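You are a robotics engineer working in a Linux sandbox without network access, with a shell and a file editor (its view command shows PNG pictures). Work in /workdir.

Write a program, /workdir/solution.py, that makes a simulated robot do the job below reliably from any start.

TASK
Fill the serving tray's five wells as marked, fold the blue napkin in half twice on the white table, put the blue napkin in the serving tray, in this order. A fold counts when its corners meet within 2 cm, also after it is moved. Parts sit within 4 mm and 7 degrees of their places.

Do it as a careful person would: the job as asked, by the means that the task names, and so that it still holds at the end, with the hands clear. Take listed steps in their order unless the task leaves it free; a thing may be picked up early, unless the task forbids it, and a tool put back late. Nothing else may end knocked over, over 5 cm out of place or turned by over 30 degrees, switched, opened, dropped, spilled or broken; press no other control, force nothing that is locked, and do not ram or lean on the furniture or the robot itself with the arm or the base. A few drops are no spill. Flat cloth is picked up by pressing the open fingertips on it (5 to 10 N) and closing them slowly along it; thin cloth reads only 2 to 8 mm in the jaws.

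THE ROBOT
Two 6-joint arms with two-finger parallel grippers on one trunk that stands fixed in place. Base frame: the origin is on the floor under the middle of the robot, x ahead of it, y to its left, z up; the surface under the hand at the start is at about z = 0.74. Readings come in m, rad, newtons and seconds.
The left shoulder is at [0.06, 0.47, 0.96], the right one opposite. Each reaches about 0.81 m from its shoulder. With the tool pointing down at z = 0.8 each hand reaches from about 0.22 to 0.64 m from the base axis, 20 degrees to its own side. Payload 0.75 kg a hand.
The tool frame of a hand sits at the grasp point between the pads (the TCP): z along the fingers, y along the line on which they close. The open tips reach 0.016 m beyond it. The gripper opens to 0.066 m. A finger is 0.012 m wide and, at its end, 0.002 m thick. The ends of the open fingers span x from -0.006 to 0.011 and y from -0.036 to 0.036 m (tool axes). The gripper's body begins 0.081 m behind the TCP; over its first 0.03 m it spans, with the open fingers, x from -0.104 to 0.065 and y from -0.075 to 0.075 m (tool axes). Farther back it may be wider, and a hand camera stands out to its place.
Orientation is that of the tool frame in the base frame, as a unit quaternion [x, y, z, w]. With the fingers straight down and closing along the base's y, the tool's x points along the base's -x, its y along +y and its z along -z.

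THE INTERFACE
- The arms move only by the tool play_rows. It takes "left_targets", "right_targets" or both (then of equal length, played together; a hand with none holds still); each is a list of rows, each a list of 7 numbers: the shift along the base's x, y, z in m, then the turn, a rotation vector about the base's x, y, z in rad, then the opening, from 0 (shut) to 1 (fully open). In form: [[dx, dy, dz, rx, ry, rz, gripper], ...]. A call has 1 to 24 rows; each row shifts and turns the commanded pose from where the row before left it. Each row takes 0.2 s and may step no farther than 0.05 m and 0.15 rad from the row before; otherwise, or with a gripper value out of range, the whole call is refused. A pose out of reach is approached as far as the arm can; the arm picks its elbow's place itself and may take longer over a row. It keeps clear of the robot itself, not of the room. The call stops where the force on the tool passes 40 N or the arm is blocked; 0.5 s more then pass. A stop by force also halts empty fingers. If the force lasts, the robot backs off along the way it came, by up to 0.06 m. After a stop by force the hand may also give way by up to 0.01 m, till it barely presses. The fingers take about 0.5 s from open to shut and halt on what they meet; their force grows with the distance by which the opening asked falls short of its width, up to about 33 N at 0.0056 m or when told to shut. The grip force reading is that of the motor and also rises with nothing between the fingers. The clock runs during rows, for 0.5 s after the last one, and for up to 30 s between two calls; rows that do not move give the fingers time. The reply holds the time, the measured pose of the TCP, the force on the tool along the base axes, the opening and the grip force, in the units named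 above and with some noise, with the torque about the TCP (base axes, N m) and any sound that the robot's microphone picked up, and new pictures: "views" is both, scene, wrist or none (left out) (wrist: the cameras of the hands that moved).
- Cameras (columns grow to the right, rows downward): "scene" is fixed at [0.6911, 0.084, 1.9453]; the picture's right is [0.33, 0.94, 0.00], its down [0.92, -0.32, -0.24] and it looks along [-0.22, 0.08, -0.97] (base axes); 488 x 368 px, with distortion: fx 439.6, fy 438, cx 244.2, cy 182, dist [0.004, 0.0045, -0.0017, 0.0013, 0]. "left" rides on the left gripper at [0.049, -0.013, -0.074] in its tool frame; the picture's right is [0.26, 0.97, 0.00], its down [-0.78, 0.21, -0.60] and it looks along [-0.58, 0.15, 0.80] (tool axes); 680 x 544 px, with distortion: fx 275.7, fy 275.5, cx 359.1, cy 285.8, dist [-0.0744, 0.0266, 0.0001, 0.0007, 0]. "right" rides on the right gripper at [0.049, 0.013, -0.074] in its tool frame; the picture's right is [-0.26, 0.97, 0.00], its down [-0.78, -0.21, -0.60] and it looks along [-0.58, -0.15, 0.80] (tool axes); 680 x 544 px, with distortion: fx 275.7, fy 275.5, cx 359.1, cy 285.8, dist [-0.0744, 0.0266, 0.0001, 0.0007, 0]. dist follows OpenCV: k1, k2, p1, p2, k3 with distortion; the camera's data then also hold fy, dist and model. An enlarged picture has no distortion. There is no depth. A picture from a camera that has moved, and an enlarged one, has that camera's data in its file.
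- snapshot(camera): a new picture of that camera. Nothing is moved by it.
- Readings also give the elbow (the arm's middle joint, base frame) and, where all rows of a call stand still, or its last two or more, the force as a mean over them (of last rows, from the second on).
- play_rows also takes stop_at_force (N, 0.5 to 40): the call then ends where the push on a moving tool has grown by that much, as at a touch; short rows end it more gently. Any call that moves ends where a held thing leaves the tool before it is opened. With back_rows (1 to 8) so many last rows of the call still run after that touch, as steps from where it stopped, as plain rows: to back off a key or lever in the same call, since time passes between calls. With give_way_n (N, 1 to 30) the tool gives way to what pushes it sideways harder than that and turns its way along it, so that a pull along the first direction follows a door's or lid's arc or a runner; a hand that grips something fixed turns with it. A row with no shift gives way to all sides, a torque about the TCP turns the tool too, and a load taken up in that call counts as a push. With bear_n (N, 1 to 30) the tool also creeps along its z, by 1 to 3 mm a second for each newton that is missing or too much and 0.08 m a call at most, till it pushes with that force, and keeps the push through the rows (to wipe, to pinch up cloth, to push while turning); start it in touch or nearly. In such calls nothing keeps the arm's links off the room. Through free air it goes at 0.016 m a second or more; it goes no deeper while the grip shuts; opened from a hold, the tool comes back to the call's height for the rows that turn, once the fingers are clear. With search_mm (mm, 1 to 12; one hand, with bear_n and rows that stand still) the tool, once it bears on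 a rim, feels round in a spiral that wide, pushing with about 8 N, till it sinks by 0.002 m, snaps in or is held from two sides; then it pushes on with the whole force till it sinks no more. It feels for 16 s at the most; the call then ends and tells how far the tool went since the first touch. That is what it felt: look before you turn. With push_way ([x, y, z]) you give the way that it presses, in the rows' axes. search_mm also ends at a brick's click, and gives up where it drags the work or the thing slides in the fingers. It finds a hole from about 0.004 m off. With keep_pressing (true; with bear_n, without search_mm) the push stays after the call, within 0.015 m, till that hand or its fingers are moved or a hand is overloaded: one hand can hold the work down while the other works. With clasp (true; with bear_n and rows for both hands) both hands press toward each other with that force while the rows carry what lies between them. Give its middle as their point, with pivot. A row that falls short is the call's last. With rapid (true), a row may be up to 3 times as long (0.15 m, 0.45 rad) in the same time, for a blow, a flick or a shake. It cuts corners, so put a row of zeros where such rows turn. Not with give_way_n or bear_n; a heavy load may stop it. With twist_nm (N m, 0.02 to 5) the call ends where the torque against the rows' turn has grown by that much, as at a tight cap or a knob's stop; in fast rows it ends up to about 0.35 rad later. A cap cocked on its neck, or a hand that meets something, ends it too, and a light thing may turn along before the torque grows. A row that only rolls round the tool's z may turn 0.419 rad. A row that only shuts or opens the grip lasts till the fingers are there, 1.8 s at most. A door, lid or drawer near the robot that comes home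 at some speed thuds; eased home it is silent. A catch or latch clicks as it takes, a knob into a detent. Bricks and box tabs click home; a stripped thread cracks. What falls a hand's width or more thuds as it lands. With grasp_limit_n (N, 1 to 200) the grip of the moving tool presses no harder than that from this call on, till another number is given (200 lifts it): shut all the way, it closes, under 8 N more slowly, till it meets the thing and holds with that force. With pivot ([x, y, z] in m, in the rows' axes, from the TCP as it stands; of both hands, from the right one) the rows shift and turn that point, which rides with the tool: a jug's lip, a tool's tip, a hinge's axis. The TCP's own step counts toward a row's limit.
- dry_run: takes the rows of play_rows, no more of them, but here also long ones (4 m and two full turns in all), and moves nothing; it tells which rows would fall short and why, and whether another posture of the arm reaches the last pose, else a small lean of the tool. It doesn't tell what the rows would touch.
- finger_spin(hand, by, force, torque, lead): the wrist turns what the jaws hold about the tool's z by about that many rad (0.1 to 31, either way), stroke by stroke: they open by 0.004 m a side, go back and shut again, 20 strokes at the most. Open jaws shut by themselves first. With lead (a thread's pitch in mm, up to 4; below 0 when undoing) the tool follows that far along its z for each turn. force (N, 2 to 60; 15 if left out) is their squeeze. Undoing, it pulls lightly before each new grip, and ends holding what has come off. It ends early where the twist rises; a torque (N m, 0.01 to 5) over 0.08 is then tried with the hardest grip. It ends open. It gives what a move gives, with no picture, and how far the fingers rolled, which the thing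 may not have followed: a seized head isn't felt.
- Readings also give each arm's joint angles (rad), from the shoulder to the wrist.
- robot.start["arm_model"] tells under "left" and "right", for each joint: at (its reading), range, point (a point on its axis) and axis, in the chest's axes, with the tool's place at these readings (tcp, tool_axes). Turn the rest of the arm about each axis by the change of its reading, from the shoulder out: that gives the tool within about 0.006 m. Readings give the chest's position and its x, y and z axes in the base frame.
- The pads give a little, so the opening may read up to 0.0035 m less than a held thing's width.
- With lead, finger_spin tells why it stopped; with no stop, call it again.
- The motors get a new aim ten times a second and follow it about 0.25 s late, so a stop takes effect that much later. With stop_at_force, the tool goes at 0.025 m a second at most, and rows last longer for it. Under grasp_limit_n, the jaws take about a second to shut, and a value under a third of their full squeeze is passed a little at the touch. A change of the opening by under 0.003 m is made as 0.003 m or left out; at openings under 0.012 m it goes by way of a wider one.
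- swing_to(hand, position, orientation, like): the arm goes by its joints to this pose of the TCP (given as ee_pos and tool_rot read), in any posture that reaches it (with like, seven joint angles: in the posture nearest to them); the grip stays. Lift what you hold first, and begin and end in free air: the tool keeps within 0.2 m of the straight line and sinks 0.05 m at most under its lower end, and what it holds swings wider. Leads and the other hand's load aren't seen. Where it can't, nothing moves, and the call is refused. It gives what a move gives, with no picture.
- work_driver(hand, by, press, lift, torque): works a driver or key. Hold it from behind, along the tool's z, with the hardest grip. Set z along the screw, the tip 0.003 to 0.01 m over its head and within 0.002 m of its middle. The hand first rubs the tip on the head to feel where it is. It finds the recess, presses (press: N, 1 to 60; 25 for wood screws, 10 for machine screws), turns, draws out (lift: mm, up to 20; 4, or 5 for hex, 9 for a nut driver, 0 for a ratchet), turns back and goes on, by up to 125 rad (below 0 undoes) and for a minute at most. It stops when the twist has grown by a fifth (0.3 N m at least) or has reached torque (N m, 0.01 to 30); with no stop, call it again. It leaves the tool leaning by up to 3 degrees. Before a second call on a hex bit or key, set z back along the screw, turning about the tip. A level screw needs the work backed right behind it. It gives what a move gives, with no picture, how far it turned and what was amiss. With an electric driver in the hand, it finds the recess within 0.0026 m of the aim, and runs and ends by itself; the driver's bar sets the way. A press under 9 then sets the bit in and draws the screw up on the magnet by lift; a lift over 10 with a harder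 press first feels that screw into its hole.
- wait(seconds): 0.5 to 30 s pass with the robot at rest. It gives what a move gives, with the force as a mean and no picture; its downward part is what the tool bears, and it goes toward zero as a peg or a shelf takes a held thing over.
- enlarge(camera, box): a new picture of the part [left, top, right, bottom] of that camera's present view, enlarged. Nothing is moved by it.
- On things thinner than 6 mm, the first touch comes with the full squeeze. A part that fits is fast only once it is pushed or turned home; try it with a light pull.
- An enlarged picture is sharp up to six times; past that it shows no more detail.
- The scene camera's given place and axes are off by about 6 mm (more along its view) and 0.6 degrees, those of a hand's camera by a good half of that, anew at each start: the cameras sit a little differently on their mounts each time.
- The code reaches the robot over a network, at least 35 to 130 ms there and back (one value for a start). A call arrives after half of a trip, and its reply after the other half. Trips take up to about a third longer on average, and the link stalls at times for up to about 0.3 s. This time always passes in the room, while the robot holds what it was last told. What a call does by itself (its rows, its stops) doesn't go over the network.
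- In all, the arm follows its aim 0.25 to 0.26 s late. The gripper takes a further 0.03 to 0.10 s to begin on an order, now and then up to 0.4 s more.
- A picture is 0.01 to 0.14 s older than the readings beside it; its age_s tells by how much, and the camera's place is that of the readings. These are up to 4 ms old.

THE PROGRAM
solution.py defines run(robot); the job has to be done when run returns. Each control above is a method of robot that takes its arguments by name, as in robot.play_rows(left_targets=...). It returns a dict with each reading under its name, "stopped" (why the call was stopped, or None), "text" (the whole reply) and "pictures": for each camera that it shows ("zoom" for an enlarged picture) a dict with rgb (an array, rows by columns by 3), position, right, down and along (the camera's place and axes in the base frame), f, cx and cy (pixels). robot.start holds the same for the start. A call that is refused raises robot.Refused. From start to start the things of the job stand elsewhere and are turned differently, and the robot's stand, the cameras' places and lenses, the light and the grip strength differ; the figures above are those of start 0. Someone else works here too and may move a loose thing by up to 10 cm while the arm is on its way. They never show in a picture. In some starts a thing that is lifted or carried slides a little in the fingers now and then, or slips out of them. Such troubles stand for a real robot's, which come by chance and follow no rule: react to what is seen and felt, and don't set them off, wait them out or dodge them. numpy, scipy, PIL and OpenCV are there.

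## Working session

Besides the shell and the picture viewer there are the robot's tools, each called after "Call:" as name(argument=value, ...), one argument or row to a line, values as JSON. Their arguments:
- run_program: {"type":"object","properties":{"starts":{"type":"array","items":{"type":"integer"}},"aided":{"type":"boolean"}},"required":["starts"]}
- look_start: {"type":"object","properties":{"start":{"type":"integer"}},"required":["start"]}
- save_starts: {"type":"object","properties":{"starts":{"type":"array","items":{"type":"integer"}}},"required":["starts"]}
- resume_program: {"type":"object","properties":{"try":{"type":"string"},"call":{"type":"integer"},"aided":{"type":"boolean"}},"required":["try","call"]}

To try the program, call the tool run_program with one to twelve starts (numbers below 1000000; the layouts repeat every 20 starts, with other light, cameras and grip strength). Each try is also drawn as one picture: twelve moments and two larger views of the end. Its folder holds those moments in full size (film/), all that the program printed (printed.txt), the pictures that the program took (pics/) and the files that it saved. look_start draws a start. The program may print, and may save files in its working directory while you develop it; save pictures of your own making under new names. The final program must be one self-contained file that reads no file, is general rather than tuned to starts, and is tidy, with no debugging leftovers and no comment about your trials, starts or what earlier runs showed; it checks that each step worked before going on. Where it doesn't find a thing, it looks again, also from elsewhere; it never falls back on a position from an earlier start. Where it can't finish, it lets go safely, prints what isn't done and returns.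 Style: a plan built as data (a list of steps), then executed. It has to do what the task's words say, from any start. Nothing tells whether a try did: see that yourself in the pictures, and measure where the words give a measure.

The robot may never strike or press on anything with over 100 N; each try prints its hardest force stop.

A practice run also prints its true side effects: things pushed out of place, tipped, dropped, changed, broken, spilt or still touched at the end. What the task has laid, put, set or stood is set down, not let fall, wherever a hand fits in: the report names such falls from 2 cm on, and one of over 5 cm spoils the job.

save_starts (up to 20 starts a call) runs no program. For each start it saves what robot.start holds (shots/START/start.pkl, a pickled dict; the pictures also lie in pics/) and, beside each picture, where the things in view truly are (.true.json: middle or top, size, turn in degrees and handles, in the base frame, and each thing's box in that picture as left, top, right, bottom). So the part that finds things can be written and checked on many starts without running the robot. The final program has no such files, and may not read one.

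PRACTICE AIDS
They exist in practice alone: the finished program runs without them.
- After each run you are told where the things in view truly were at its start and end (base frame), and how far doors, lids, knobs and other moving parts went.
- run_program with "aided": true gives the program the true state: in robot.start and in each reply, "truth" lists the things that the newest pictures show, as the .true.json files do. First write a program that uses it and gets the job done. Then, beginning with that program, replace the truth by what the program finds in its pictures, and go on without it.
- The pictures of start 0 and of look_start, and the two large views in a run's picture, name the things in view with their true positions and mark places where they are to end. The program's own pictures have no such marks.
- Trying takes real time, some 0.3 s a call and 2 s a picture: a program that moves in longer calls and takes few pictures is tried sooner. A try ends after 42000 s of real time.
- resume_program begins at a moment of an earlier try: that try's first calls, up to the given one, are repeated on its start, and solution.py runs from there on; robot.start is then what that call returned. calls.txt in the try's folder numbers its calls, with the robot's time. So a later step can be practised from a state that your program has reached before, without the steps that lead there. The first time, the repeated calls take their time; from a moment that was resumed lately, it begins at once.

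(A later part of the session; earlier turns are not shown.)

```bash
cd /workdir && ls runs | sed 's/_start.*//' | uniq -c | tr '\n' ' '; echo; ls -la --time-style=full-iso dev/e*.py | awk '{print $7, $9}'; cat dev/sum.py dev/pic.py; grep -l -i "zlay\|z_lay\|z-lay" dev/*.py; cat dev/fake.py dev/t12.py
```

```text
      1 002       1 003       1 004       3 005       3 006      12 007      12 008       1 009       1 010       1 011      12 012      12 013      12 014      12 015       1 016       1 017      12 018      12 019      12 020      12 021      12 022 
14:53:47.882510584 dev/e.py
16:18:01.171121813 dev/e1.py
04:03:31.392401385 dev/e10.py
16:41:57.415057312 dev/e2.py
17:46:36.193407669 dev/e3.py
17:38:38.870904557 dev/e3a.py
17:43:14.152036922 dev/e3b.py
18:28:35.030243084 dev/e4.py
19:47:41.994556822 dev/e5.py
21:20:04.553372160 dev/e6.py
22:56:11.112585034 dev/e7.py
00:33:36.293230989 dev/e8.py
02:25:50.436600593 dev/e9.py
15:03:49.037870779 dev/errm.py
import sys,re,glob
run=sys.argv[1]; pat=sys.argv[2] if len(sys.argv)>2 else '.'; 
for d in sorted(glob.glob(f'/workdir/runs/{run}_start*'),key=lambda x:int(x.split('start')[-1])):
    s=d.split('start')[-1]
    if len(sys.argv)>3 and s not in sys.argv[3].split(','): continue
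    print('==',s)
    for l in open(d+'/log.txt'):
        if re.search(pat,l):
            m=re.match(r'\s*NAPKIN (.*?) (\[\[.*\]\]) (\S+) (\S+) d03.*d13 (.*)',l)
            if m:
                c=eval(m.group(2)); print('  ',m.group(1).ljust(8),' '.join('%d,%d,%d'%(p[0],p[1],p[2]-740) for p in c),'| d',*m.group(5).split()[:2])
            else: print('  ',l.strip()[:230])
"""usage: pic.py COLS WIDTH run:starts:kind:indices ...   e.g. 007:3,4:zoom:-1"""
import sys, glob, os, cv2; sys.path.insert(0,'/workdir/dev')
from tile import tile
if os.path.exists('/workdir/dev/t.png'): os.remove('/workdir/dev/t.png')
ims=[]
for a in sys.argv[3:]:
    run,starts,kinds,idx=a.split(':')
    for s in starts.split(','):
      for kind in kinds.split(','):
        d=glob.glob(f'/workdir/runs/{run}_start{s}*')
        d=[x for x in d if x.endswith(f'start{s}')] or d
        fs=sorted(glob.glob(d[0]+f'/pics/*_{kind}.png'))
        for i in (range(len(fs)) if idx=='all' else map(int,idx.split(','))):
            if not -len(fs)<=i<len(fs): continue
            im=cv2.imread(fs[i]); im=cv2.LUT(im,((__import__('numpy').arange(256)/255)**0.8*255).astype('uint8')); cv2.putText(im,f's{s} {os.path.basename(fs[i])[:-4]}',(4,24),0,0.8*im.shape[1]/680,(0,255,255),2,cv2.LINE_AA); ims.append(im)
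tile(ims,'/workdir/dev/t.png',int(sys.argv[1]),int(sys.argv[2]))
"""kinematic stand-in for the robot: checks code paths, reach and clearances"""
import sys, numpy as np, offl, util, cv2
class Fake:
    class Refused(Exception): pass
    def __init__(s, S, n, zooms=()):
        s.S = S; s.start = offl.start(n); s.arms = {h: S.Arm(h, s.start) for h in S.HANDS}; s.cmd = {h: a.reading for h, a in s.arms.items()}; s.w = {h: 0.066 for h in S.HANDS}; s.t = 0; s.zooms = list(zooms); s.n = 0; s.wr = {h: 1 for h in S.HANDS}; s.q = {}
    def reply(s, pictures={}):
        r = dict(t=s.t, text="", stopped=None, pictures=pictures)
        for h, a in s.arms.items():
            q = s.q[h] = a.angles_for(s.cmd[h], s.wr[h]); r.update({h + "_ee_pos": s.cmd[h][:3, 3], h + "_tool_rot": s.S.Rotation.from_matrix(s.cmd[h][:3, :3]).as_quat(), h + "_joint angles": np.insert(q, 2, 0), h + "_width": max(s.w[h], 0.002), h + "_contact_force": [0, 0, 0], h + "_wrist_torque": [0, 0, 0]})
        return r
    def play_rows(s, views=None, bear_n=None, **k):
        S = s.S; s.n += 1; warn = {}
        n = max(len(k.get(h + "_targets", [])) for h in S.HANDS); assert 1 <= n <= 24
        for i in range(n):
            for h, a in s.arms.items():
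                if h + "_targets" not in k: continue
                row = np.array(k[h + "_targets"][i]); assert np.linalg.norm(row[:3]) <= 0.05 and np.linalg.norm(row[3:6]) <= 0.15
                s.cmd[h] = t = S.nudged(s.cmd[h], row[:6]); s.w[h] = row[6] * 0.066
                tips = S.apply(t, S.TIP + np.array([[0, -0.5, 0], [0, 0.5, 0]]) * s.w[h])
                if bear_n: s.cmd[h] = t = S.raised(t, max(-0.004, 0.741 - tips[:, 2].min()))
                p = S.apply(t, S.HAND_POINTS[:500]); s.wr[h] = min((1, -1), key=lambda x: abs(a.angles_for(t, x) - s.q.get(h, a.angles)).max()); q = a.angles_for(t, s.wr[h]); jump = abs(q - s.q.get(h, q)).max(); s.q[h] = q
                for name, bad in (("span", a.span(t) - S.LONGEST_SPAN), ("joints", max((a.limits[:, 0] + 0.08 - q).max(), (q - a.limits[:, 1] + 0.08).max())), ("plate", np.minimum(0.192 - p[:, 0], 0.84 - p[:, 2]).max()), ("table", 0.745 - p[:, 2].min()), ("jump", jump - 0.6), ("singular", 0.15 - abs(q[4]))):
                    if bad > 0: warn[h, name] = max(warn.get((h, name), 0), round(bad, 3))
            c = S.clearance(s.cmd["left"], s.cmd["right"])
            if c < 0.045: warn["hands"] = min(warn.get("hands", 1), round(c, 3))
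        s.t += 0.5 + 0.2 * n
        if warn: print("WARN call", s.n, warn)
        return s.reply({h: s.start["pictures"][h] for h in S.HANDS})
    def swing_to(s, hand, position, orientation, like):
        s.n += 1; s.t += 2; s.cmd[hand] = s.S.pose(position, s.S.Rotation.from_quat(orientation).as_matrix()); s.wr[hand] = np.sign(like[5]); return s.reply()
    def snapshot(s, camera): s.n += 1; return s.reply({camera: s.start["pictures"][camera]})
    def enlarge(s, camera, box):
        s.n += 1; z = s.zooms.pop(0) if len(s.zooms) > 1 else s.zooms[0]; z, shift = z if isinstance(z, tuple) else (z, (0, 0))
        p = util.loadpic(z); p["position"] = p["position"] + [*shift, 0]; return s.reply({"zoom": p})
import sys; sys.path.insert(0,'dev')
import numpy as np, offl, fake, util
S=offl.load('dev/base.py','dev/scoop.py','dev/e10.py')
S.Arm.take_bearings=lambda *a,**k: True; S.start_number=lambda:int(sys.argv[1]); S.held=lambda *a:True
Z='runs/019_start0/pics/'
import glob; z=sorted(glob.glob(Z+'*zoom.png'))
f=fake.Fake(S,0,[z[0],(z[1],(0.022,0.01)),(z[1],(0.022,-0.11)),(sorted(glob.glob('runs/018_start3/pics/*zoom.png'))[-1],(0.11,-0.01))])
S.TRUTH['blue napkin']=util.truth(0)['blue napkin']
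look=S.look
def look2(body,tag,*a):
    c=look(body,tag,*a); T=S.TRUTH['blue napkin']
    if tag=='fold1': T['own_corners']=[[.53,.134,.741],[.53,-.229,.741],[.53,-.238,.741],[.53,.126,.741]]
    if tag=='drawn': T['own_corners']=[[.53,.015,.741],[.53,-.229,.9],[.53,-.238,.9],[.53,.005,.741]]
    return c
S.look=look2; S.trace=lambda b,r,p: print(f.n,round(r['t'],1),[(a.name,(1e3*S.rear_tip(a)).round(),np.degrees(a.angles).round()) for a in p])
S.say=lambda *a:None if a[0] in('AT','SPREAD') or 'NAPKIN' in a[0] else print(*a)
S.trial(f)
```

```bash
cd /workdir && for r in 014 015 016 017 018 019 020; do echo == $r; python3 dev/sum.py $r 'VARIANT' | cut -c1-200 | head -14; done
```

```text
== 014
== 0
   VARIANT 0.062 4 (0.018, 0.14) 0 0.004
== 1
   VARIANT 0.062 7 (0.018, 0.14) 1 0.004
== 2
   VARIANT 0.062 5 (0.028, 0.15) 2 0.004
== 3
   VARIANT 0.047 5 (0.018, 0.14) 0 0.004
== 4
   VARIANT 0.062 4 (0.018, 0.14) 1 0.004
== 5
   VARIANT 0.062 7 (0.018, 0.14) 2 0.004
== 6
   VARIANT 0.062 5 (0.028, 0.15) 0 0.0
== 015
== 0
   VARIANT 1 5 2 0.0 1
== 1
   VARIANT 2 9 2 0.0 2
== 2
   VARIANT 3 5 4 0.0 3
== 3
   VARIANT 1 9 4 0.0 2
== 4
   VARIANT 2 5 2 0.6 3
== 5
   VARIANT 3 9 2 0.6 1
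== 7
   VARIANT 2 9 4 0.6 1
== 016
== 0
== 017
== 1
== 018
== 0
   VARIANT {'lean': 0, 'h': 0.012}
== 1
   VARIANT {'lkind': 5, 'lyaw': 45, 'lpsi': 0, 'last': 1}
== 2
   VARIANT {'lean': 0, 'h': 0.028, 'width': 0.06, 'sweep': 0, 'lpsi': 0}
== 3
   VARIANT {'inset': 0.038, 'lkind': 5, 'lpsi': 45}
== 4
   VARIANT {'psi': -45, 'lean': 35, 'toward': 90, 'h': 0.018, 'lpsi': 45, 'last': 1}
== 5
   VARIANT {'psi': 90, 'lean': 0, 'h': 0.018, 'width': 0.045, 'sweep': 0.03, 'lkind': 5, 'lpsi': 0, 'lsweep': 0}
== 7
   VARIANT {'kind': 3, 'psi': -90, 'h': 0.02, 'width': 0.03, 'lkind': 3, 'lyaw': 45, 'lpsi': 0, 'last': 1}
== 019
== 0
== 1
== 2
== 3
== 4
== 5
== 7
== 8
== 9
== 10
== 11
== 15
== 020
== 0
   VARIANT {'twist': 0.0025, 'bias': -0.002} {'shift': 0.002, 'edge': 0.016, 'tube': 0.011, 'opening': 0.065, 'force': 5, 'taut': 0.0, 'way': 265, 'end': (0.425, -0.088)} {'from': 0.09, 'inset': 0.044
== 1
   VARIANT {'twist': 0.0025, 'bias': -0.002} {'shift': 0.002, 'edge': 0.024, 'tube': 0.018, 'opening': 0.065, 'force': 5, 'taut': 0.0, 'way': 265, 'end': (0.425, -0.088)} {'from': 0.09, 'inset': 0.044
== 2
   VARIANT {'twist': 0.0, 'bias': -0.002} {'shift': 0.002, 'edge': 0.016, 'tube': 0.026, 'opening': 0.065, 'force': 5, 'taut': 0.0, 'way': 265, 'end': (0.425, -0.088)} {'from': 0.06, 'inset': 0.044, '
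== 3
   VARIANT {'twist': 0.004, 'bias': -0.002} {'shift': 0.002, 'edge': 0.024, 'tube': 0.011, 'opening': 0.065, 'force': 5, 'taut': 0.004, 'way': 265, 'end': (0.425, -0.088)} {'from': 0.06, 'inset': 0.04
== 4
   VARIANT {'twist': 0.0025, 'bias': -0.002} {'shift': 0.002, 'edge': 0.016, 'tube': 0.018, 'opening': 0.058, 'force': 5, 'taut': 0.004, 'way': 265, 'end': (0.425, -0.088)} {'from': 0.09, 'inset': 0.0
== 5
   VARIANT {'twist': 0.0025, 'bias': -0.002} {'shift': 0.002, 'edge': 0.024, 'tube': 0.026, 'opening': 0.058, 'force': 5, 'taut': 0.004, 'way': 265, 'end': (0.425, -0.088)} {'from': 0.09, 'inset': 0.0
== 7
   VARIANT {'twist': 0.0, 'bias': -0.002} {'shift': 0.002, 'edge': 0.016, 'tube': 0.011, 'opening': 0.065, 'force': 8, 'taut': 0.0, 'way': 265, 'end': (0.425, -0.088)} {'from': 0.06, 'inset': 0.052, 'Traceback (most recent call last):
  File "/workdir/dev/sum.py", line 7, in <module>
    for l in open(d+'/log.txt'):
             ~~~~^^^^^^^^^^^^^^
FileNotFoundError: [Errno 2] No such file or directory: '/workdir/runs/016_start0/log.txt'
Traceback (most recent call last):
  File "/workdir/dev/sum.py", line 7, in <module>
    for l in open(d+'/log.txt'):
             ~~~~^^^^^^^^^^^^^^
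FileNotFoundError: [Errno 2] No such file or directory: '/workdir/runs/017_start1/log.txt'
```

```bash
cd /workdir && cat dev/e5.py; python3 dev/sum.py 014 'VARIANT|NAPKIN|WORST' 0,1,2,3,4,5 2>/dev/null | head -90
```

```text
def trial(robot):
    s = start_number(); body = Body(Spy(robot)); L, R = body.left, body.right
    opening, force, rows = [(0.062, 4, (0.018, 0.14)), (0.062, 7, (0.018, 0.14)), (0.062, 5, (0.028, 0.15)), (0.047, 5, (0.018, 0.14))][s % 4]
    mode = s % 3; taut = 0.004 * (s % 12 < 6)
    say("VARIANT", opening, force, rows, mode, taut)
    w = fold1(body, (0.32, -0.063), opening=0.047 if s % 2 else 0.062, taut=taut)
    fold2(body, w, (0.36, 0.0), opening, force, rows, taut=taut)
    park(body, (L, R), 0.8); c = look(body, "fold2", TABLE_Z + 0.007, table_points((0.28, -0.16), (0.6, 0.16)))
    if worst("fold2") > 45: return
    frame, sides = c.box()
    out = frame[:3, :3] @ unit(np.array([[-1.0, 0, 0], [-1, 1, 0], [0, 1, 0]][mode]))
    middle = pose(frame[:3, 3] + UP * 0.003)[:3, 3]; rel = c.outline - middle
    edge = middle + out * (rel[abs(rel @ np.cross(UP, out)) < 0.008] @ out).max()
    yaw = heading(out) + np.pi / 2 * (1 if mode < 2 else -1)
    t = tip_at(edge - out * 0.019, pointing_down(yaw)); t = L.leaning(t, t[:3, 1], 0.025)
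    g = Grip(t, 0.05, -out, 0.5, (7, 7), hover=0.022)
    body.move({R: tip_at(np.array([0.44, -0.24, 0.87]), pointing_down(np.radians(80), np.radians(35)))})
    if not pinch(body, c, {L: g}, 5): return say("FAILED pinch 3")
    t = pose(g.at(1)[:3, 3], g.tool)
    def hook(): body.hand_view(R); body.scene_view(table_points((0.4, -0.1), (0.66, 0.2)))
    carry(body, {L: t}, flat(apply(t, TIP), heading(out)), flat((0.31, 0.06), np.pi), (0.165, 0.225, 0.165)[mode], np.radians(15), extra=0.02, over=(0.05, 0.0, 0.05)[mode], ratio=1.05, release=0.02, hook=hook)
    park(body, (L,)); look(body, "moved", TABLE_Z + 0.007, table_points((0.24, -0.12), (0.62, 0.24))); worst("moved")
== 0
   VARIANT 0.062 4 (0.018, 0.14) 0 0.004
   start    261,169,1 259,-194,1 620,-203,1 622,161,1 | d 361 361
   closed   301,170,1 296,-194,1 589,-206,1 603,157,1 | d 302 293
   hanging  533,139,33 535,-223,31 557,-243,33 533,116,5 | d 36 30
   laid     467,139,1 468,-224,1 474,-246,1 500,116,1 | d 40 23
   fold1    466,90,1 393,-266,1 397,-287,1 494,62,1 | d 40 21
   closed   448,76,1 405,-241,1 409,-261,1 479,46,1 | d 43 20
   hanging  602,-31,6 582,-39,35 564,-50,16 584,-66,35 | d 49 28
   laid     541,-51,1 511,-51,6 498,-57,6 513,-93,2 | d 50 14
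   fold2    540,-46,1 511,-51,7 498,-57,7 512,-87,3 | d 50 14
   WORST fold2 50 [[25, 14], [-4, 9], [-17, 3], [-3, -27]]
== 1
   VARIANT 0.062 7 (0.018, 0.14) 1 0.004
   start    329,131,1 280,-227,1 633,-286,1 685,74,1 | d 361 358
   closed   353,128,1 301,-231,1 616,-285,1 669,74,1 | d 321 320
   hanging  539,140,17 541,-222,18 571,-231,21 552,129,18 | d 17 31
   laid     475,139,1 478,-223,1 485,-234,1 481,129,2 | d 12 13
   fold1    475,139,1 478,-223,1 485,-234,1 481,129,2 | d 12 13
   closed   454,125,1 493,-192,1 501,-197,2 464,116,2 | d 13 9
   hanging  589,-62,5 579,-75,42 572,-84,42 615,-76,27 | d 37 11
   laid     541,-63,1 501,-90,1 489,-109,1 529,-82,1 | d 22 22
   fold2    542,-63,1 502,-90,1 491,-110,1 530,-82,1 | d 22 23
   WORST fold2 69 [[26, 23], [-14, -4], [-25, -24], [14, 4]]
== 2
   VARIANT 0.062 5 (0.028, 0.15) 2 0.004
   start    270,125,1 247,-237,1 606,-266,1 628,96,1 | d 359 360
   closed   317,127,1 280,-235,1 586,-264,1 604,99,1 | d 288 307
   hanging  543,148,50 516,-212,24 519,-233,29 555,125,33 | d 31 22
   laid     449,147,1 464,-215,1 467,-239,1 479,124,1 | d 38 24
   fold1    449,150,1 462,-213,1 465,-236,1 476,127,1 | d 35 23
   closed   439,130,1 472,-190,1 479,-208,1 470,105,1 | d 40 19
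   hanging  554,92,1 458,40,1 587,-69,21 583,-64,47 | d 165 170
   laid     531,88,1 427,36,0 506,-84,1 482,-94,1 | d 188 144
   fold2    531,88,1 427,36,0 506,-84,1 482,-95,1 | d 189 144
   WORST fold2 189 [[44, 102], [-60, 50], [20, -70], [-4, -81]]
== 3
   VARIANT 0.047 5 (0.018, 0.14) 0 0.004
   start    311,169,1 309,-194,1 670,-203,1 672,161,1 | d 361 361
   closed   332,168,1 331,-196,1 653,-203,1 652,160,1 | d 320 322
   hanging  541,138,23 534,-224,24 560,-232,28 555,130,28 | d 17 27
   laid     484,138,1 484,-226,1 486,-234,1 487,130,2 | d 9 8
   fold1    483,137,1 484,-227,1 486,-235,1 487,129,2 | d 9 8
   closed   458,135,1 485,-213,1 492,-209,1 470,119,1 | d 20 8
   hanging  601,129,1 510,82,1 598,-67,32 599,-65,33 | d 197 176
   laid     595,106,1 448,93,0 520,-73,1 521,-97,1 | d 216 181
   fold2    595,104,1 448,94,0 521,-73,1 520,-95,1 | d 213 182
   WORST fold2 213 [[74, 96], [-73, 86], [0, -80], [-1, -102]]
== 4
   VARIANT 0.062 4 (0.018, 0.14) 1 0.004
   start    269,152,1 318,-206,1 675,-165,1 626,194,1 | d 359 359
   closed   303,164,1 333,-198,1 656,-163,1 598,195,1 | d 297 325
   hanging  520,130,32 522,-229,6 517,-246,11 521,113,16 | d 23 18
   laid     459,129,1 476,-234,1 478,-253,1 480,110,1 | d 28 19
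   fold1    460,129,1 476,-234,1 478,-253,1 480,110,1 | d 28 19
== 5
   VARIANT 0.062 7 (0.018, 0.14) 2 0.004
   start    296,136,1 293,-227,1 653,-236,1 656,127,1 | d 360 360
   closed   318,137,1 313,-227,1 633,-239,1 640,125,1 | d 322 320
   hanging  535,113,30 528,-246,20 549,-254,23 554,106,36 | d 21 23
   laid     477,117,1 477,-246,1 480,-254,1 479,109,2 | d 8 9
   fold1    476,117,1 478,-246,1 480,-254,1 479,109,2 | d 9 8
   closed   459,101,1 485,-216,1 492,-213,1 467,91,1 | d 13 8
   hanging  575,-104,20 572,-89,24 558,-99,37 577,-104,38 | d 18 22
   laid     517,-119,1 511,-105,1 491,-125,1 501,-124,2 | d 17 28
   fold2    517,-119,1 511,-105,1 491,-125,1 500,-124,2 | d 18 28
   WORST fold2 28 [[12, -1], [6, 13], [-14, -7], [-5, -6]]
   closed   517,-119,1 512,-105,1 491,-126,1 500,-121,3 | d 17 30
   hanging  530,91,71 482,105,85 492,63,49 531,67,76 | d 25 56
   laid     449,143,1 398,134,1 416,26,0 458,108,1 | d 36 109
   moved    450,143,1 398,134,1 416,26,0 454,116,2 | d 27 109
   WORST moved 122 [[20, 38], [-32, 29], [-14, -79], [24, 11]]
```

```bash
cd /workdir && python3 dev/sum.py 022 '.' 2,3,5,9 | awk '/^==/{print} {l[NR]=$0} /TROUBLE|CRASH|force|stopp/{print}' | cut -c1-260 | head -60
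```

```text
== 2
   VARIANT {'lean': 57, 'opening': 0.055, 'force': 3, 'step': 0.0035, 'slide': 0.008, 'hidden': 0.009, 'from': 0.045, 'extra': 0.003, 'entry': 0.018, 'first': 15, 'under': 0.018, 'plough': 45, 'grip': 55, 'depth': 0.012, 'dip': -0.00
   [23] t=51.6 (369) | r [ 343.7 -241.9  776. ] F[1.  1.5 1.1] T[-8. 13. -2.] w54.2 stops so far: 1, the hardest at 43 N stopped in row 7 (right hand): the force on the tool passed its limit at 43 N (the readings are from after the s
   [24] t=53.1 (373) | r [ 348.7 -238.8  776.1] F[0.  0.  1.6] T[-13.  19.   9.] w54.6 stops so far: 2, the hardest at 44 N stopped in row 4 (right hand): the force on the tool passed its limit at 44 N (the readings are from after th
   [25] t=55.1 (393) | r [ 372.1 -236.1  776.3] F[ 0.8 -0.2  0.3] T[ 2. 12.  2.] w54.6 stops so far: 3, the hardest at 44 N stopped in row 7 (right hand): the force on the tool passed its limit at 43 N (the readings are from after th
   [26] t=56.5 (411) | r [ 375.7 -234.   776. ] F[-2.7 -2.7  4.5] T[-16.  36.  -6.] w54.2 stops so far: 4, the hardest at 44 N stopped in row 4 (right hand): the force on the tool passed its limit at 44 N (the readings are from after
   [45] t=88.1 (629) | r [ 329.4 -268.8  776.5] F[0.7 0.5 2.1] T[-11.  16.  13.] w54.9 stops so far: 5, the hardest at 47 N stopped in row 12 (right hand): the force on the tool passed its limit at 47 N (the readings are from after t
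   [47] t=92.7 (678) | r [ 361.2 -274.1  778. ] F[ 2.  -0.6  3.7] T[-7. 16.  0.] w55.3 stops so far: 6, the hardest at 52 N stopped in row 3 (right hand): the force on the tool passed its limit at 52 N (the readings are from after th
   [48] t=94.3 (692) | r [ 376.7 -275.9  777.5] F[3.1 0.4 3. ] T[-4. 17. -1.] w55.3 stops so far: 7, the hardest at 54 N stopped in row 5 (right hand): the force on the tool passed its limit at 54 N (the readings are from after the s
   TROUBLE no flat grip
== 3
   VARIANT {'lean': 57, 'opening': 0.055, 'force': 3, 'step': 0.0035, 'slide': 0.008, 'hidden': 0.009, 'from': 0.045, 'extra': 0.003, 'entry': 0.028, 'first': 0, 'under': 0.022, 'plough': 55, 'grip': 55, 'depth': 0.016, 'dip': -0.002
   [23] t=50.2 (322) | r [ 335.4 -215.1  775.1] F[2.4 0.9 0.4] T[-7. 10. 10.] w54.5 stops so far: 1, the hardest at 42 N stopped in row 11 (right hand): the force on the tool passed its limit at 42 N (the readings are from after the 
   [25] t=55.0 (386) | r [ 387.6 -228.9  775. ] F[-0.3 -1.4  2. ] T[-21.  12.   5.] w54.3 stops so far: 2, the hardest at 44 N stopped in row 5 (right hand): the force on the tool passed its limit at 44 N (the readings are from after
   [42] t=84.6 (585) | r [ 330.4 -274.6  776. ] F[-3.5 -1.6  5.1] T[-4. 20. 11.] w55.7 stops so far: 3, the hardest at 48 N stopped in row 11 (right hand): the force on the tool passed its limit at 48 N (the readings are from after t
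   [43] t=86.2 (601) | r [ 339.7 -271.3  776.4] F[ 0.3 -1.   2.8] T[-1. 13.  8.] w56.1 stops so far: 4, the hardest at 48 N stopped in row 6 (right hand): the force on the tool passed its limit at 46 N (the readings are from after th
   [44] t=88.7 (627) | r [ 376.6 -277.   776.2] F[ 5.2  0.2 -0.4] T[-6. 12. -3.] w55.9 stops so far: 5, the hardest at 48 N stopped in row 10 (right hand): the force on the tool passed its limit at 41 N (the readings are from after t
   TROUBLE a pose is out of the arm's reach
== 5
   VARIANT {'lean': 57, 'opening': 0.055, 'force': 3, 'step': 0.0035, 'slide': 0.008, 'hidden': 0.009, 'from': 0.045, 'extra': 0.003, 'entry': 0.018, 'first': 15, 'under': 0.018, 'plough': 55, 'grip': 55, 'depth': 0.016, 'dip': 0.0, 
   [22] t=49.4 (349) | r [ 340.3 -216.2  774. ] F[1.  0.7 2.1] T[-14.  17.  -4.] w54.7 stops so far: 1, the hardest at 45 N stopped in row 6 (right hand): the force on the tool passed its limit at 45 N (the readings are from after th
   [23] t=51.0 (355) | r [ 347.4 -210.7  774.4] F[-0.3 -0.1  3.2] T[-6. 18.  8.] w54.7 stops so far: 2, the hardest at 52 N stopped in row 4 (right hand): the force on the tool passed its limit at 52 N (the readings are from after th
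   TROUBLE no flat grip
== 9
   VARIANT {'lean': 57, 'opening': 0.055, 'force': 3, 'step': 0.0035, 'slide': 0.008, 'hidden': 0.009, 'from': 0.045, 'extra': 0.003, 'entry': 0.012, 'first': 30, 'under': 0.018, 'plough': 45, 'grip': 70, 'depth': 0.016, 'dip': -0.00
   [23] t=50.3 (334) | r [ 334.3 -229.6  775.6] F[ 0.5 -1.2  3.4] T[-11.  10.  11.] w54.9 stops so far: 1, the hardest at 45 N stopped in row 6 (right hand): the force on the tool passed its limit at 45 N (the readings are from after
   [24] t=51.6 (340) | r [ 334.5 -229.3  775.1] F[-1.1 -1.7  5.3] T[-15.  28.  16.] w54.6 stops so far: 2, the hardest at 48 N stopped in row 4 (right hand): the force on the tool passed its limit at 48 N (the readings are from after
   [25] t=53.1 (348) | r [ 336.6 -227.3  775.4] F[-0.8 -1.2  2.4] T[-12.  17.  12.] w54.6 stops so far: 3, the hardest at 50 N stopped in row 5 (right hand): the force on the tool passed its limit at 50 N (the readings are from after
   [26] t=54.4 (353) | r [ 338.5 -226.2  775.5] F[ 1.2 -0.9  3.4] T[-9. 10.  5.] w54.9 stops so far: 4, the hardest at 54 N stopped in row 4 (right hand): the force on the tool passed its limit at 54 N (the readings are from after th
   TROUBLE a pose is out of the arm's reach
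```

```bash
cd /workdir && cat dev/e8.py | cut -c1-260 | tail -60; python3 dev/sum.py 019 'NAPKIN|WORST|SPREAD|ariant|VAR' | cut -c1-170 | head -150
```

```text
        t = tip_at(exit - inward * opening / 2, pointing_down(s.yaw, lean)); s.tool = arm.leaning(t, t[:3, 1], 0.016); s.hover = 0.014
    def at(s, share):
        width = s.opening * (1 - share); angle = min(s.thick / max(width, 1e-3), 0.12)
        return nudged(s.tool, np.r_[s.inward * s.sweep * share * s.opening / 2, angle * np.cross(s.inward, UP)], apply(s.tool, TIP))
    @property
    def held(s): return pose(s.tool[:3, 3] + s.inward * s.opening / 2, s.tool)
def nip(body, cloth, grips, force, via=None, rows=10):
    body.move({a: (via or {}).get(a, []) + [a.leaning(raised(g.at(0), 0.08 if cloth else 0.04), g.tool[:3, 1], 0.004)] for a, g in grips.items()}, {a: g.opening for a, g in grips.items()}, rest=1, views="wrist")
    if cloth:
        for a in grips: a.take_bearings(body.hand_view(a), lambda eye: cloth.edges)
    goals = {}
    for a, g in grips.items():
        t = g.at(0); out = level(a.bearing(t[:3, 3]))
        goals[a] = nudged(t, np.r_[UP * g.hover - (0.0015 + 0.0003 * force) * out, np.radians(0.6) * np.cross(UP, out)], apply(t, TIP))
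    body.settle(goals, within=(0.0018, 0.008), tries=3)
    body.grip({a: g.opening for a, g in grips.items()}, rows=9, bear_n=force, push_way=DOWN, views="wrist")
    def log(tag, a, g, share):
        e = gap(g.at(share), a.tool); side = np.cross(g.inward, UP)
        note(tag, a.name, "in/side/z", 1e3 * np.array([e[:3] @ g.inward, e[:3] @ side, e[2]]), "tilt", round(np.degrees(e[3:] @ side), 1), "WIDTH", round(a.width * 1e3, 1)); return [1e3 * e[:3] @ g.inward, 1e3 * e[:3] @ side, 1e3 * e[2], np.degrees(e[3:] @ sid
    for a, g in grips.items(): g.pressed = log("pressed", a, g, 0)
    ways, widths = {}, {}
    for a, g in grips.items():
        widths[a] = list(np.linspace(g.opening, 0.013, rows + 1)[1:]) + [g.shut] * 4
        ways[a] = [nudged(a.aim, gap(g.at(0), g.at(1 - w / g.opening))) @ pose([0.001 * ((i + 1) % 2) * (i >= rows), 0, 0]) for i, w in enumerate(widths[a])]
    body.play(ways, widths, bear_n=force, push_way=DOWN, views="wrist")
    for a, g in grips.items(): g.closed = log("closed", a, g, 1 - g.shut / g.opening)
def unnip(body, grips, rows=4):
    shares = np.linspace(0, 1, rows + 1)[1:]
    ways = {a: [nudged(a.aim, np.r_[-g.inward * (s * g.opening / 2 + 0.004), 0, 0, 0]) for s in shares] for a, g in grips.items()}
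    body.play(ways, {a: list(np.linspace(0.016, g.opening, rows)) for a, g in grips.items()}, views="wrist")
def trial(robot):
    import json
    s = start_number(); body = Body(Spy(robot)); L, R = body.left, body.right; rng = np.random.default_rng(s)
    fold1(body, (0.345, -0.07), yaw1=np.radians(0))
    park(body, (L, R), 0.0); c = look(body, "fold1", TABLE_Z + 0.0035, table_points((0.24, -0.32), (0.6, 0.2)))
    kinds = {L: s % 3, R: (s + s // 3) % 3}; pairs = {L: [0, 3], R: [1, 2]}
    for cycle in range(6):
        before = seen_corners(); force = (5, 9)[(cycle + s) % 2]; grips, recs = {}, {}
        if cycle == 0: left = unit((before[[0, 3]].mean(0) - before[[1, 2]].mean(0)) * [1, 1, 0]); across = np.cross(left, UP)
        for a in (L, R):
            along = left if a is L else -left; axes = np.array([along, across, UP]); local = (before[pairs[a]] - [0, 0, TABLE_Z]) @ axes.T
            inner, outer = local.min(0) * [1, 1, 0] @ axes + UP * TABLE_Z, local.max(0) * [1, 1, 0] @ axes + UP * TABLE_Z
            v = dict(kind=kinds[a], force=force, shut=rng.choice([0, 0.0035]), thick=rng.choice([0.0012, 0.0026]), height=rng.choice([0.006, 0.018]), inset=rng.choice([0.030, 0.042]), sweep=rng.choice([0.7, 1.05, 1.05]))
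            out = (along, across, unit(along + across))[v["kind"]]
            exit = (inner - v["inset"] * along - 0.02 * across, inner - v["inset"] * across - 0.02 * along, inner - (v["inset"] + 0.008) * out)[v["kind"]]
            opening = min(0.065, max((before[pairs[a]] - exit) @ out) + 0.007)
            grips[a] = Nip(a, exit + UP * 0.003, -out, opening, a.bearing(exit), v["thick"], v["sweep"], v["shut"])
            recs[a] = dict(v, arm=a.name, start=s, cycle=cycle, opening=opening, axes=axes, exit=exit, before=before[pairs[a]])
        nip(body, c if cycle == 0 else None, grips, force)
        for a in grips: recs[a].update(closed_c=seen_corners()[pairs[a]], pressed=grips[a].pressed, closed=grips[a].closed, pic=CALLS[0])
        body.move({a: pose(g.held[:3, 3] + g.inward * 0.008 + UP * 0.045, g.held) for a, g in grips.items()}, step=0.02, rest=1, views="wrist")
        for a in grips: recs[a].update(lifted=seen_corners()[pairs[a]], tip=apply(a.tool, TIP), width=a.width)
        body.move({a: pose(g.held[:3, 3] - g.inward * 0.004 + UP * (recs[a]["height"] - 0.006), g.held) for a, g in grips.items()}, step=0.02, rest=1, views="wrist")
        for a in grips: recs[a].update(low=seen_corners()[pairs[a]], low_tip=apply(a.tool, TIP))
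        unnip(body, grips)
        for a in grips: recs[a].update(opened=seen_corners()[pairs[a]])
        body.move({a: a.leaning(raised(a.tool, 0.07), spare=0.004) for a in grips}, step=0.025, views="wrist"); nap("released")
        for a in grips:
            recs[a].update(after=seen_corners()[pairs[a]], last_pic=CALLS[0]); say("REC", json.dumps({k: np.asarray(v).tolist() for k, v in recs[a].items()}))
    park(body, (L, R), 0.0); look(body, "end", TABLE_Z + 0.0035, table_points((0.24, -0.32), (0.6, 0.2)))
== 0
   start    261,169,1 259,-194,1 620,-203,1 622,161,1 | d 361 361
   closed   282,168,1 282,-196,1 603,-203,1 603,161,1 | d 321 321
   hanging  574,135,27 571,-225,19 598,-232,23 587,127,34 | d 17 28
   laid     515,134,1 514,-229,1 515,-238,1 515,126,2 | d 8 9
   fold1    514,134,1 514,-229,1 515,-238,1 515,126,2 | d 8 9
   released 515,120,1 518,-230,1 514,-231,2 518,112,1 | d 9 4
   released 524,108,14 518,-226,1 513,-232,1 522,102,10 | d 7 8
   released 520,113,11 514,-213,1 516,-214,1 521,99,15 | d 15 2
   released 522,108,1 522,-214,1 516,-220,1 528,106,13 | d 14 8
   released 527,108,7 519,-224,1 517,-226,1 525,103,17 | d 11 3
   released 530,90,1 528,-224,1 527,-224,1 521,108,12 | d 23 1
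   end      530,90,1 528,-224,1 527,-224,1 521,108,12 | d 23 1
== 1
   start    329,131,1 280,-227,1 633,-286,1 685,74,1 | d 361 358
   closed   351,129,1 300,-230,1 614,-284,1 670,75,1 | d 324 319
   hanging  575,135,25 562,-225,18 595,-232,21 586,127,31 | d 15 34
   laid     505,134,1 510,-229,1 513,-238,1 508,125,2 | d 10 9
   fold1    505,134,1 510,-228,1 513,-238,1 507,126,2 | d 8 10
   released 492,125,1 474,-219,1 474,-228,1 490,122,9 | d 9 9
   released 465,118,19 456,-223,12 458,-225,20 478,117,4 | d 20 8
   released 472,112,14 432,-223,11 441,-231,4 476,111,2 | d 13 14
   released 460,115,15 450,-227,7 420,-235,8 458,113,1 | d 14 31
   released 446,115,11 425,-225,7 399,-238,1 450,107,1 | d 13 30
   released 427,108,12 380,-207,20 379,-236,2 426,103,5 | d 9 34
   end      427,108,12 380,-207,20 379,-236,2 426,103,5 | d 9 34
== 2
   start    270,125,1 247,-237,1 606,-266,1 628,96,1 | d 359 360
   closed   289,120,1 275,-243,1 579,-271,1 610,91,1 | d 322 305
   hanging  561,134,31 558,-220,13 582,-231,20 582,127,38 | d 23 27
   laid     506,134,1 500,-230,1 502,-241,1 506,122,2 | d 12 11
   fold1    506,134,1 500,-229,1 502,-240,1 506,122,2 | d 12 11
   released 496,123,1 486,-211,1 491,-233,1 499,112,2 | d 11 23
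   released 499,125,1 486,-201,1 481,-217,1 506,113,1 | d 14 17
   released 466,102,12 476,-199,1 457,-203,1 478,109,1 | d 18 19
   released 451,93,9 463,-183,1 442,-184,5 472,96,5 | d 22 21
   released 450,96,10 432,-157,0 420,-182,7 469,81,1 | d 26 29
   released 439,81,8 412,-141,2 434,-199,3 454,75,1 | d 18 62
   end      439,81,8 412,-141,2 434,-199,3 454,75,1 | d 18 62
== 3
   start    311,169,1 309,-194,1 670,-203,1 672,161,1 | d 361 361
   closed   331,168,1 331,-195,1 653,-202,1 653,161,1 | d 322 322
   hanging  571,131,25 567,-230,24 575,-238,27 583,124,32 | d 16 12
   laid     510,132,1 512,-231,1 513,-240,1 512,124,2 | d 8 9
   fold1    510,132,1 512,-231,1 513,-240,1 512,124,2 | d 8 9
   released 502,127,8 511,-222,1 518,-222,7 507,122,22 | d 16 9
   released 506,124,10 491,-220,5 503,-220,13 512,125,16 | d 9 14
   released 500,108,1 474,-211,1 479,-215,19 505,123,13 | d 20 19
   released 493,112,2 455,-209,1 467,-217,10 497,122,9 | d 13 17
   released 496,92,12 442,-203,0 457,-220,4 492,107,1 | d 19 23
   released 489,96,9 433,-202,0 449,-223,1 494,96,1 | d 9 26
   end      489,96,9 433,-202,0 449,-223,1 494,96,1 | d 9 26
== 4
   start    269,152,1 318,-206,1 675,-165,1 626,194,1 | d 359 359
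   closed   290,153,1 342,-206,1 660,-168,1 608,192,1 | d 320 320
   hanging  557,112,22 554,-248,21 565,-256,24 573,104,30 | d 20 14
   laid     500,116,1 502,-247,1 503,-257,1 501,107,2 | d 9 10
   fold1    500,116,1 502,-247,1 503,-257,1 502,106,2 | d 10 10
   released 482,107,17 503,-238,2 502,-245,1 492,91,10 | d 20 7
   released 482,101,1 494,-236,1 497,-246,2 490,93,7 | d 13 10
   released 483,93,12 486,-227,9 483,-234,1 489,93,3 | d 11 11
   released 463,100,20 494,-210,1 480,-225,1 472,95,1 | d 22 21
   released 441,105,17 453,-186,1 446,-200,2 448,98,1 | d 19 16
   released 422,115,13 455,-184,1 461,-194,1 411,108,1 | d 18 12
   end      422,115,13 455,-184,1 461,-194,1 411,108,1 | d 18 12
== 5
   start    296,136,1 293,-227,1 653,-236,1 656,127,1 | d 360 360
   closed   317,136,1 314,-228,1 635,-237,1 638,126,1 | d 321 321
   hanging  566,108,34 552,-251,18 574,-260,22 577,100,42 | d 16 24
   laid     500,109,1 500,-255,1 502,-264,1 503,100,2 | d 10 9
   fold1    500,109,1 500,-255,1 503,-264,1 503,100,2 | d 10 9
   released 503,50,6 505,-294,21 499,-296,26 507,30,1 | d 21 8
   released 509,40,12 504,-293,13 498,-296,15 510,27,1 | d 17 7
   released 503,32,12 517,-293,1 509,-294,23 497,26,3 | d 12 23
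   released 497,39,8 520,-288,1 514,-288,1 485,14,7 | d 28 6
   released 472,35,1 532,-291,1 519,-291,1 461,15,8 | d 24 13
   released 442,43,1 544,-278,1 530,-288,1 452,16,12 | d 31 17
   end      442,43,1 544,-278,1 530,-288,1 452,16,12 | d 31 17
== 7
   start    306,119,1 288,-244,1 647,-268,1 665,94,1 | d 360 360
   closed   329,118,1 310,-245,1 630,-268,1 649,95,1 | d 321 321
   hanging  571,125,33 562,-234,17 575,-242,20 582,118,40 | d 15 16
   laid     511,123,1 509,-241,1 511,-250,1 514,114,2 | d 10 9
   fold1    512,123,1 509,-240,1 511,-250,1 514,114,2 | d 9 10
   released 494,125,2 507,-232,1 505,-240,5 485,113,10 | d 17 9
   released 481,124,6 513,-222,1 499,-236,11 485,113,3 | d 12 22
   released 470,134,1 514,-214,1 495,-232,11 496,114,1 | d 33 28
   released 431,140,2 518,-201,1 504,-225,12 452,105,1 | d 41 30
   released 429,143,1 516,-197,3 500,-217,8 432,114,1 | d 29 26
   released 416,146,1 522,-189,1 499,-211,5 415,116,1 | d 30 32
   end      416,146,1 522,-189,1 499,-211,5 415,116,1 | d 30 32
== 8
   start    265,126,1 219,-234,1 575,-287,1 621,74,1 | d 360 360
   closed   285,123,1 242,-238,1 559,-283,1 603,78,1 | d 321 320
   hanging  573,122,32 565,-237,14 592,-247,20 586,112,39 | d 18 29
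   laid     513,122,1 516,-240,1 513,-252,1 514,111,2 | d 11 12
   fold1    513,122,1 516,-240,1 514,-252,1 514,111,2 | d 11 12
   released 497,104,1 484,-241,1 483,-253,1 499,96,1 | d 8 12
   released 487,91,15 451,-231,1 465,-252,1 496,91,5 | d 13 25
   released 498,88,1 434,-234,3 437,-252,1 499,84,1 | d 4 18
   released 492,70,1 393,-222,6 434,-250,4 488,76,1 | d 7 50
   released 485,81,1 397,-209,8 432,-248,1 474,78,7 | d 13 53
   released 476,60,2 374,-215,6 454,-253,1 467,60,6 | d 10 89
   end      476,60,2 374,-215,6 454,-253,1 467,60,6 | d 10 89
== 9
   start    293,95,1 264,-267,1 623,-302,1 651,60,1 | d 360 361
   closed   313,92,1 287,-271,1 608,-300,1 634,63,1 | d 322 322
   hanging  570,126,30 558,-235,17 568,-246,21 581,115,35 | d 16 15
   laid     497,127,1 510,-236,1 508,-247,1 502,116,2 | d 12 11
   fold1    497,127,1 510,-236,1 508,-247,1 503,116,2 | d 13 11
   released 493,123,10 517,-229,3 514,-231,2 497,113,8 | d 11 4
   released 501,119,1 524,-227,1 518,-235,1 515,109,6 | d 18 10
   released 515,120,2 528,-231,1 523,-227,9 528,110,5 | d 17 10
   released 511,97,14 525,-221,1 522,-226,1 522,99,16 | d 11 6
   released 516,118,6 529,-225,1 525,-221,8 525,112,11 | d 12 9
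   released 518,99,1 530,-218,1 528,-210,12 528,101,22 | d 23 14
   end      518,99,1 530,-218,1 528,-210,12 528,101,22 | d 23 14
== 10
   start    336,132,1 309,-229,1 667,-263,1 695,99,1 | d 361 360
   closed   364,134,1 327,-228,1 648,-264,1 679,98,1 | d 317 323
   hanging  579,139,27 569,-221,20 575,-230,24 596,129,31 | d 20 12
   laid     509,144,1 518,-220,1 518,-231,1 517,133,1 | d 14 11
   fold1    510,144,1 518,-220,1 518,-231,1 517,132,1 | d 14 11
   released 506,135,1 495,-211,13 506,-227,15 498,116,5 | d 21 20
   released 482,136,7 465,-201,1 489,-213,1 479,118,4 | d 18 27
   released 478,136,1 453,-199,10 443,-226,1 477,116,2 | d 20 30
   released 464,133,1 438,-198,7 426,-226,1 465,115,1 | d 18 31
   released 442,133,1 431,-198,11 422,-230,1 449,115,1 | d 19 35
   released 431,127,1 402,-204,14 402,-237,1 435,107,1 | d 20 35
   end      431,127,1 402,-204,14 402,-237,1 435,107,1 | d 20 35
== 11
   start    259,158,1 308,-202,1 665,-159,1 616,201,1 | d 360 360
   closed   281,160,1 330,-201,1 650,-163,1 599,197,1 | d 320 322
   hanging  561,102,27 551,-258,22 581,-267,28 571,93,34 | d 15 32
   laid     501,103,1 502,-260,1 503,-269,1 503,95,2 | d 8 9
   fold1    500,103,1 502,-260,1 503,-269,1 502,94,2 | d 9 9
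   released 500,95,1 498,-245,16 496,-256,12 502,86,1 | d 9 12
   released 502,90,2 495,-244,9 489,-256,4 499,77,2 | d 13 14
   released 499,82,1 482,-236,15 467,-243,4 497,81,5 | d 5 20
   released 485,75,1 475,-233,1 460,-247,1 491,79,6 | d 9 21
   released 484,70,1 475,-227,1 449,-235,1 485,75,3 | d 5 27
   released 484,68,1 456,-219,0 438,-225,2 485,69,1 | d 1 19
   end      484,68,1 456,-219,0 438,-225,2 485,69,1 | d 1 19
== 15
   start    311,169,1 309,-194,1 670,-203,1 672,161,1 | d 361 361
   closed   334,170,1 330,-193,1 652,-202,1 654,161,1 | d 320 322
   hanging  550,126,28 543,-234,23 565,-243,27 559,119,35 | d 13 24
   laid     487,128,1 492,-235,1 493,-244,1 488,120,2 | d 8 9
   fold1    486,127,1 493,-236,1 493,-245,1 487,119,2 | d 8 9
   released 485,94,1 503,-247,21 499,-222,5 480,97,2 | d 6 30
```

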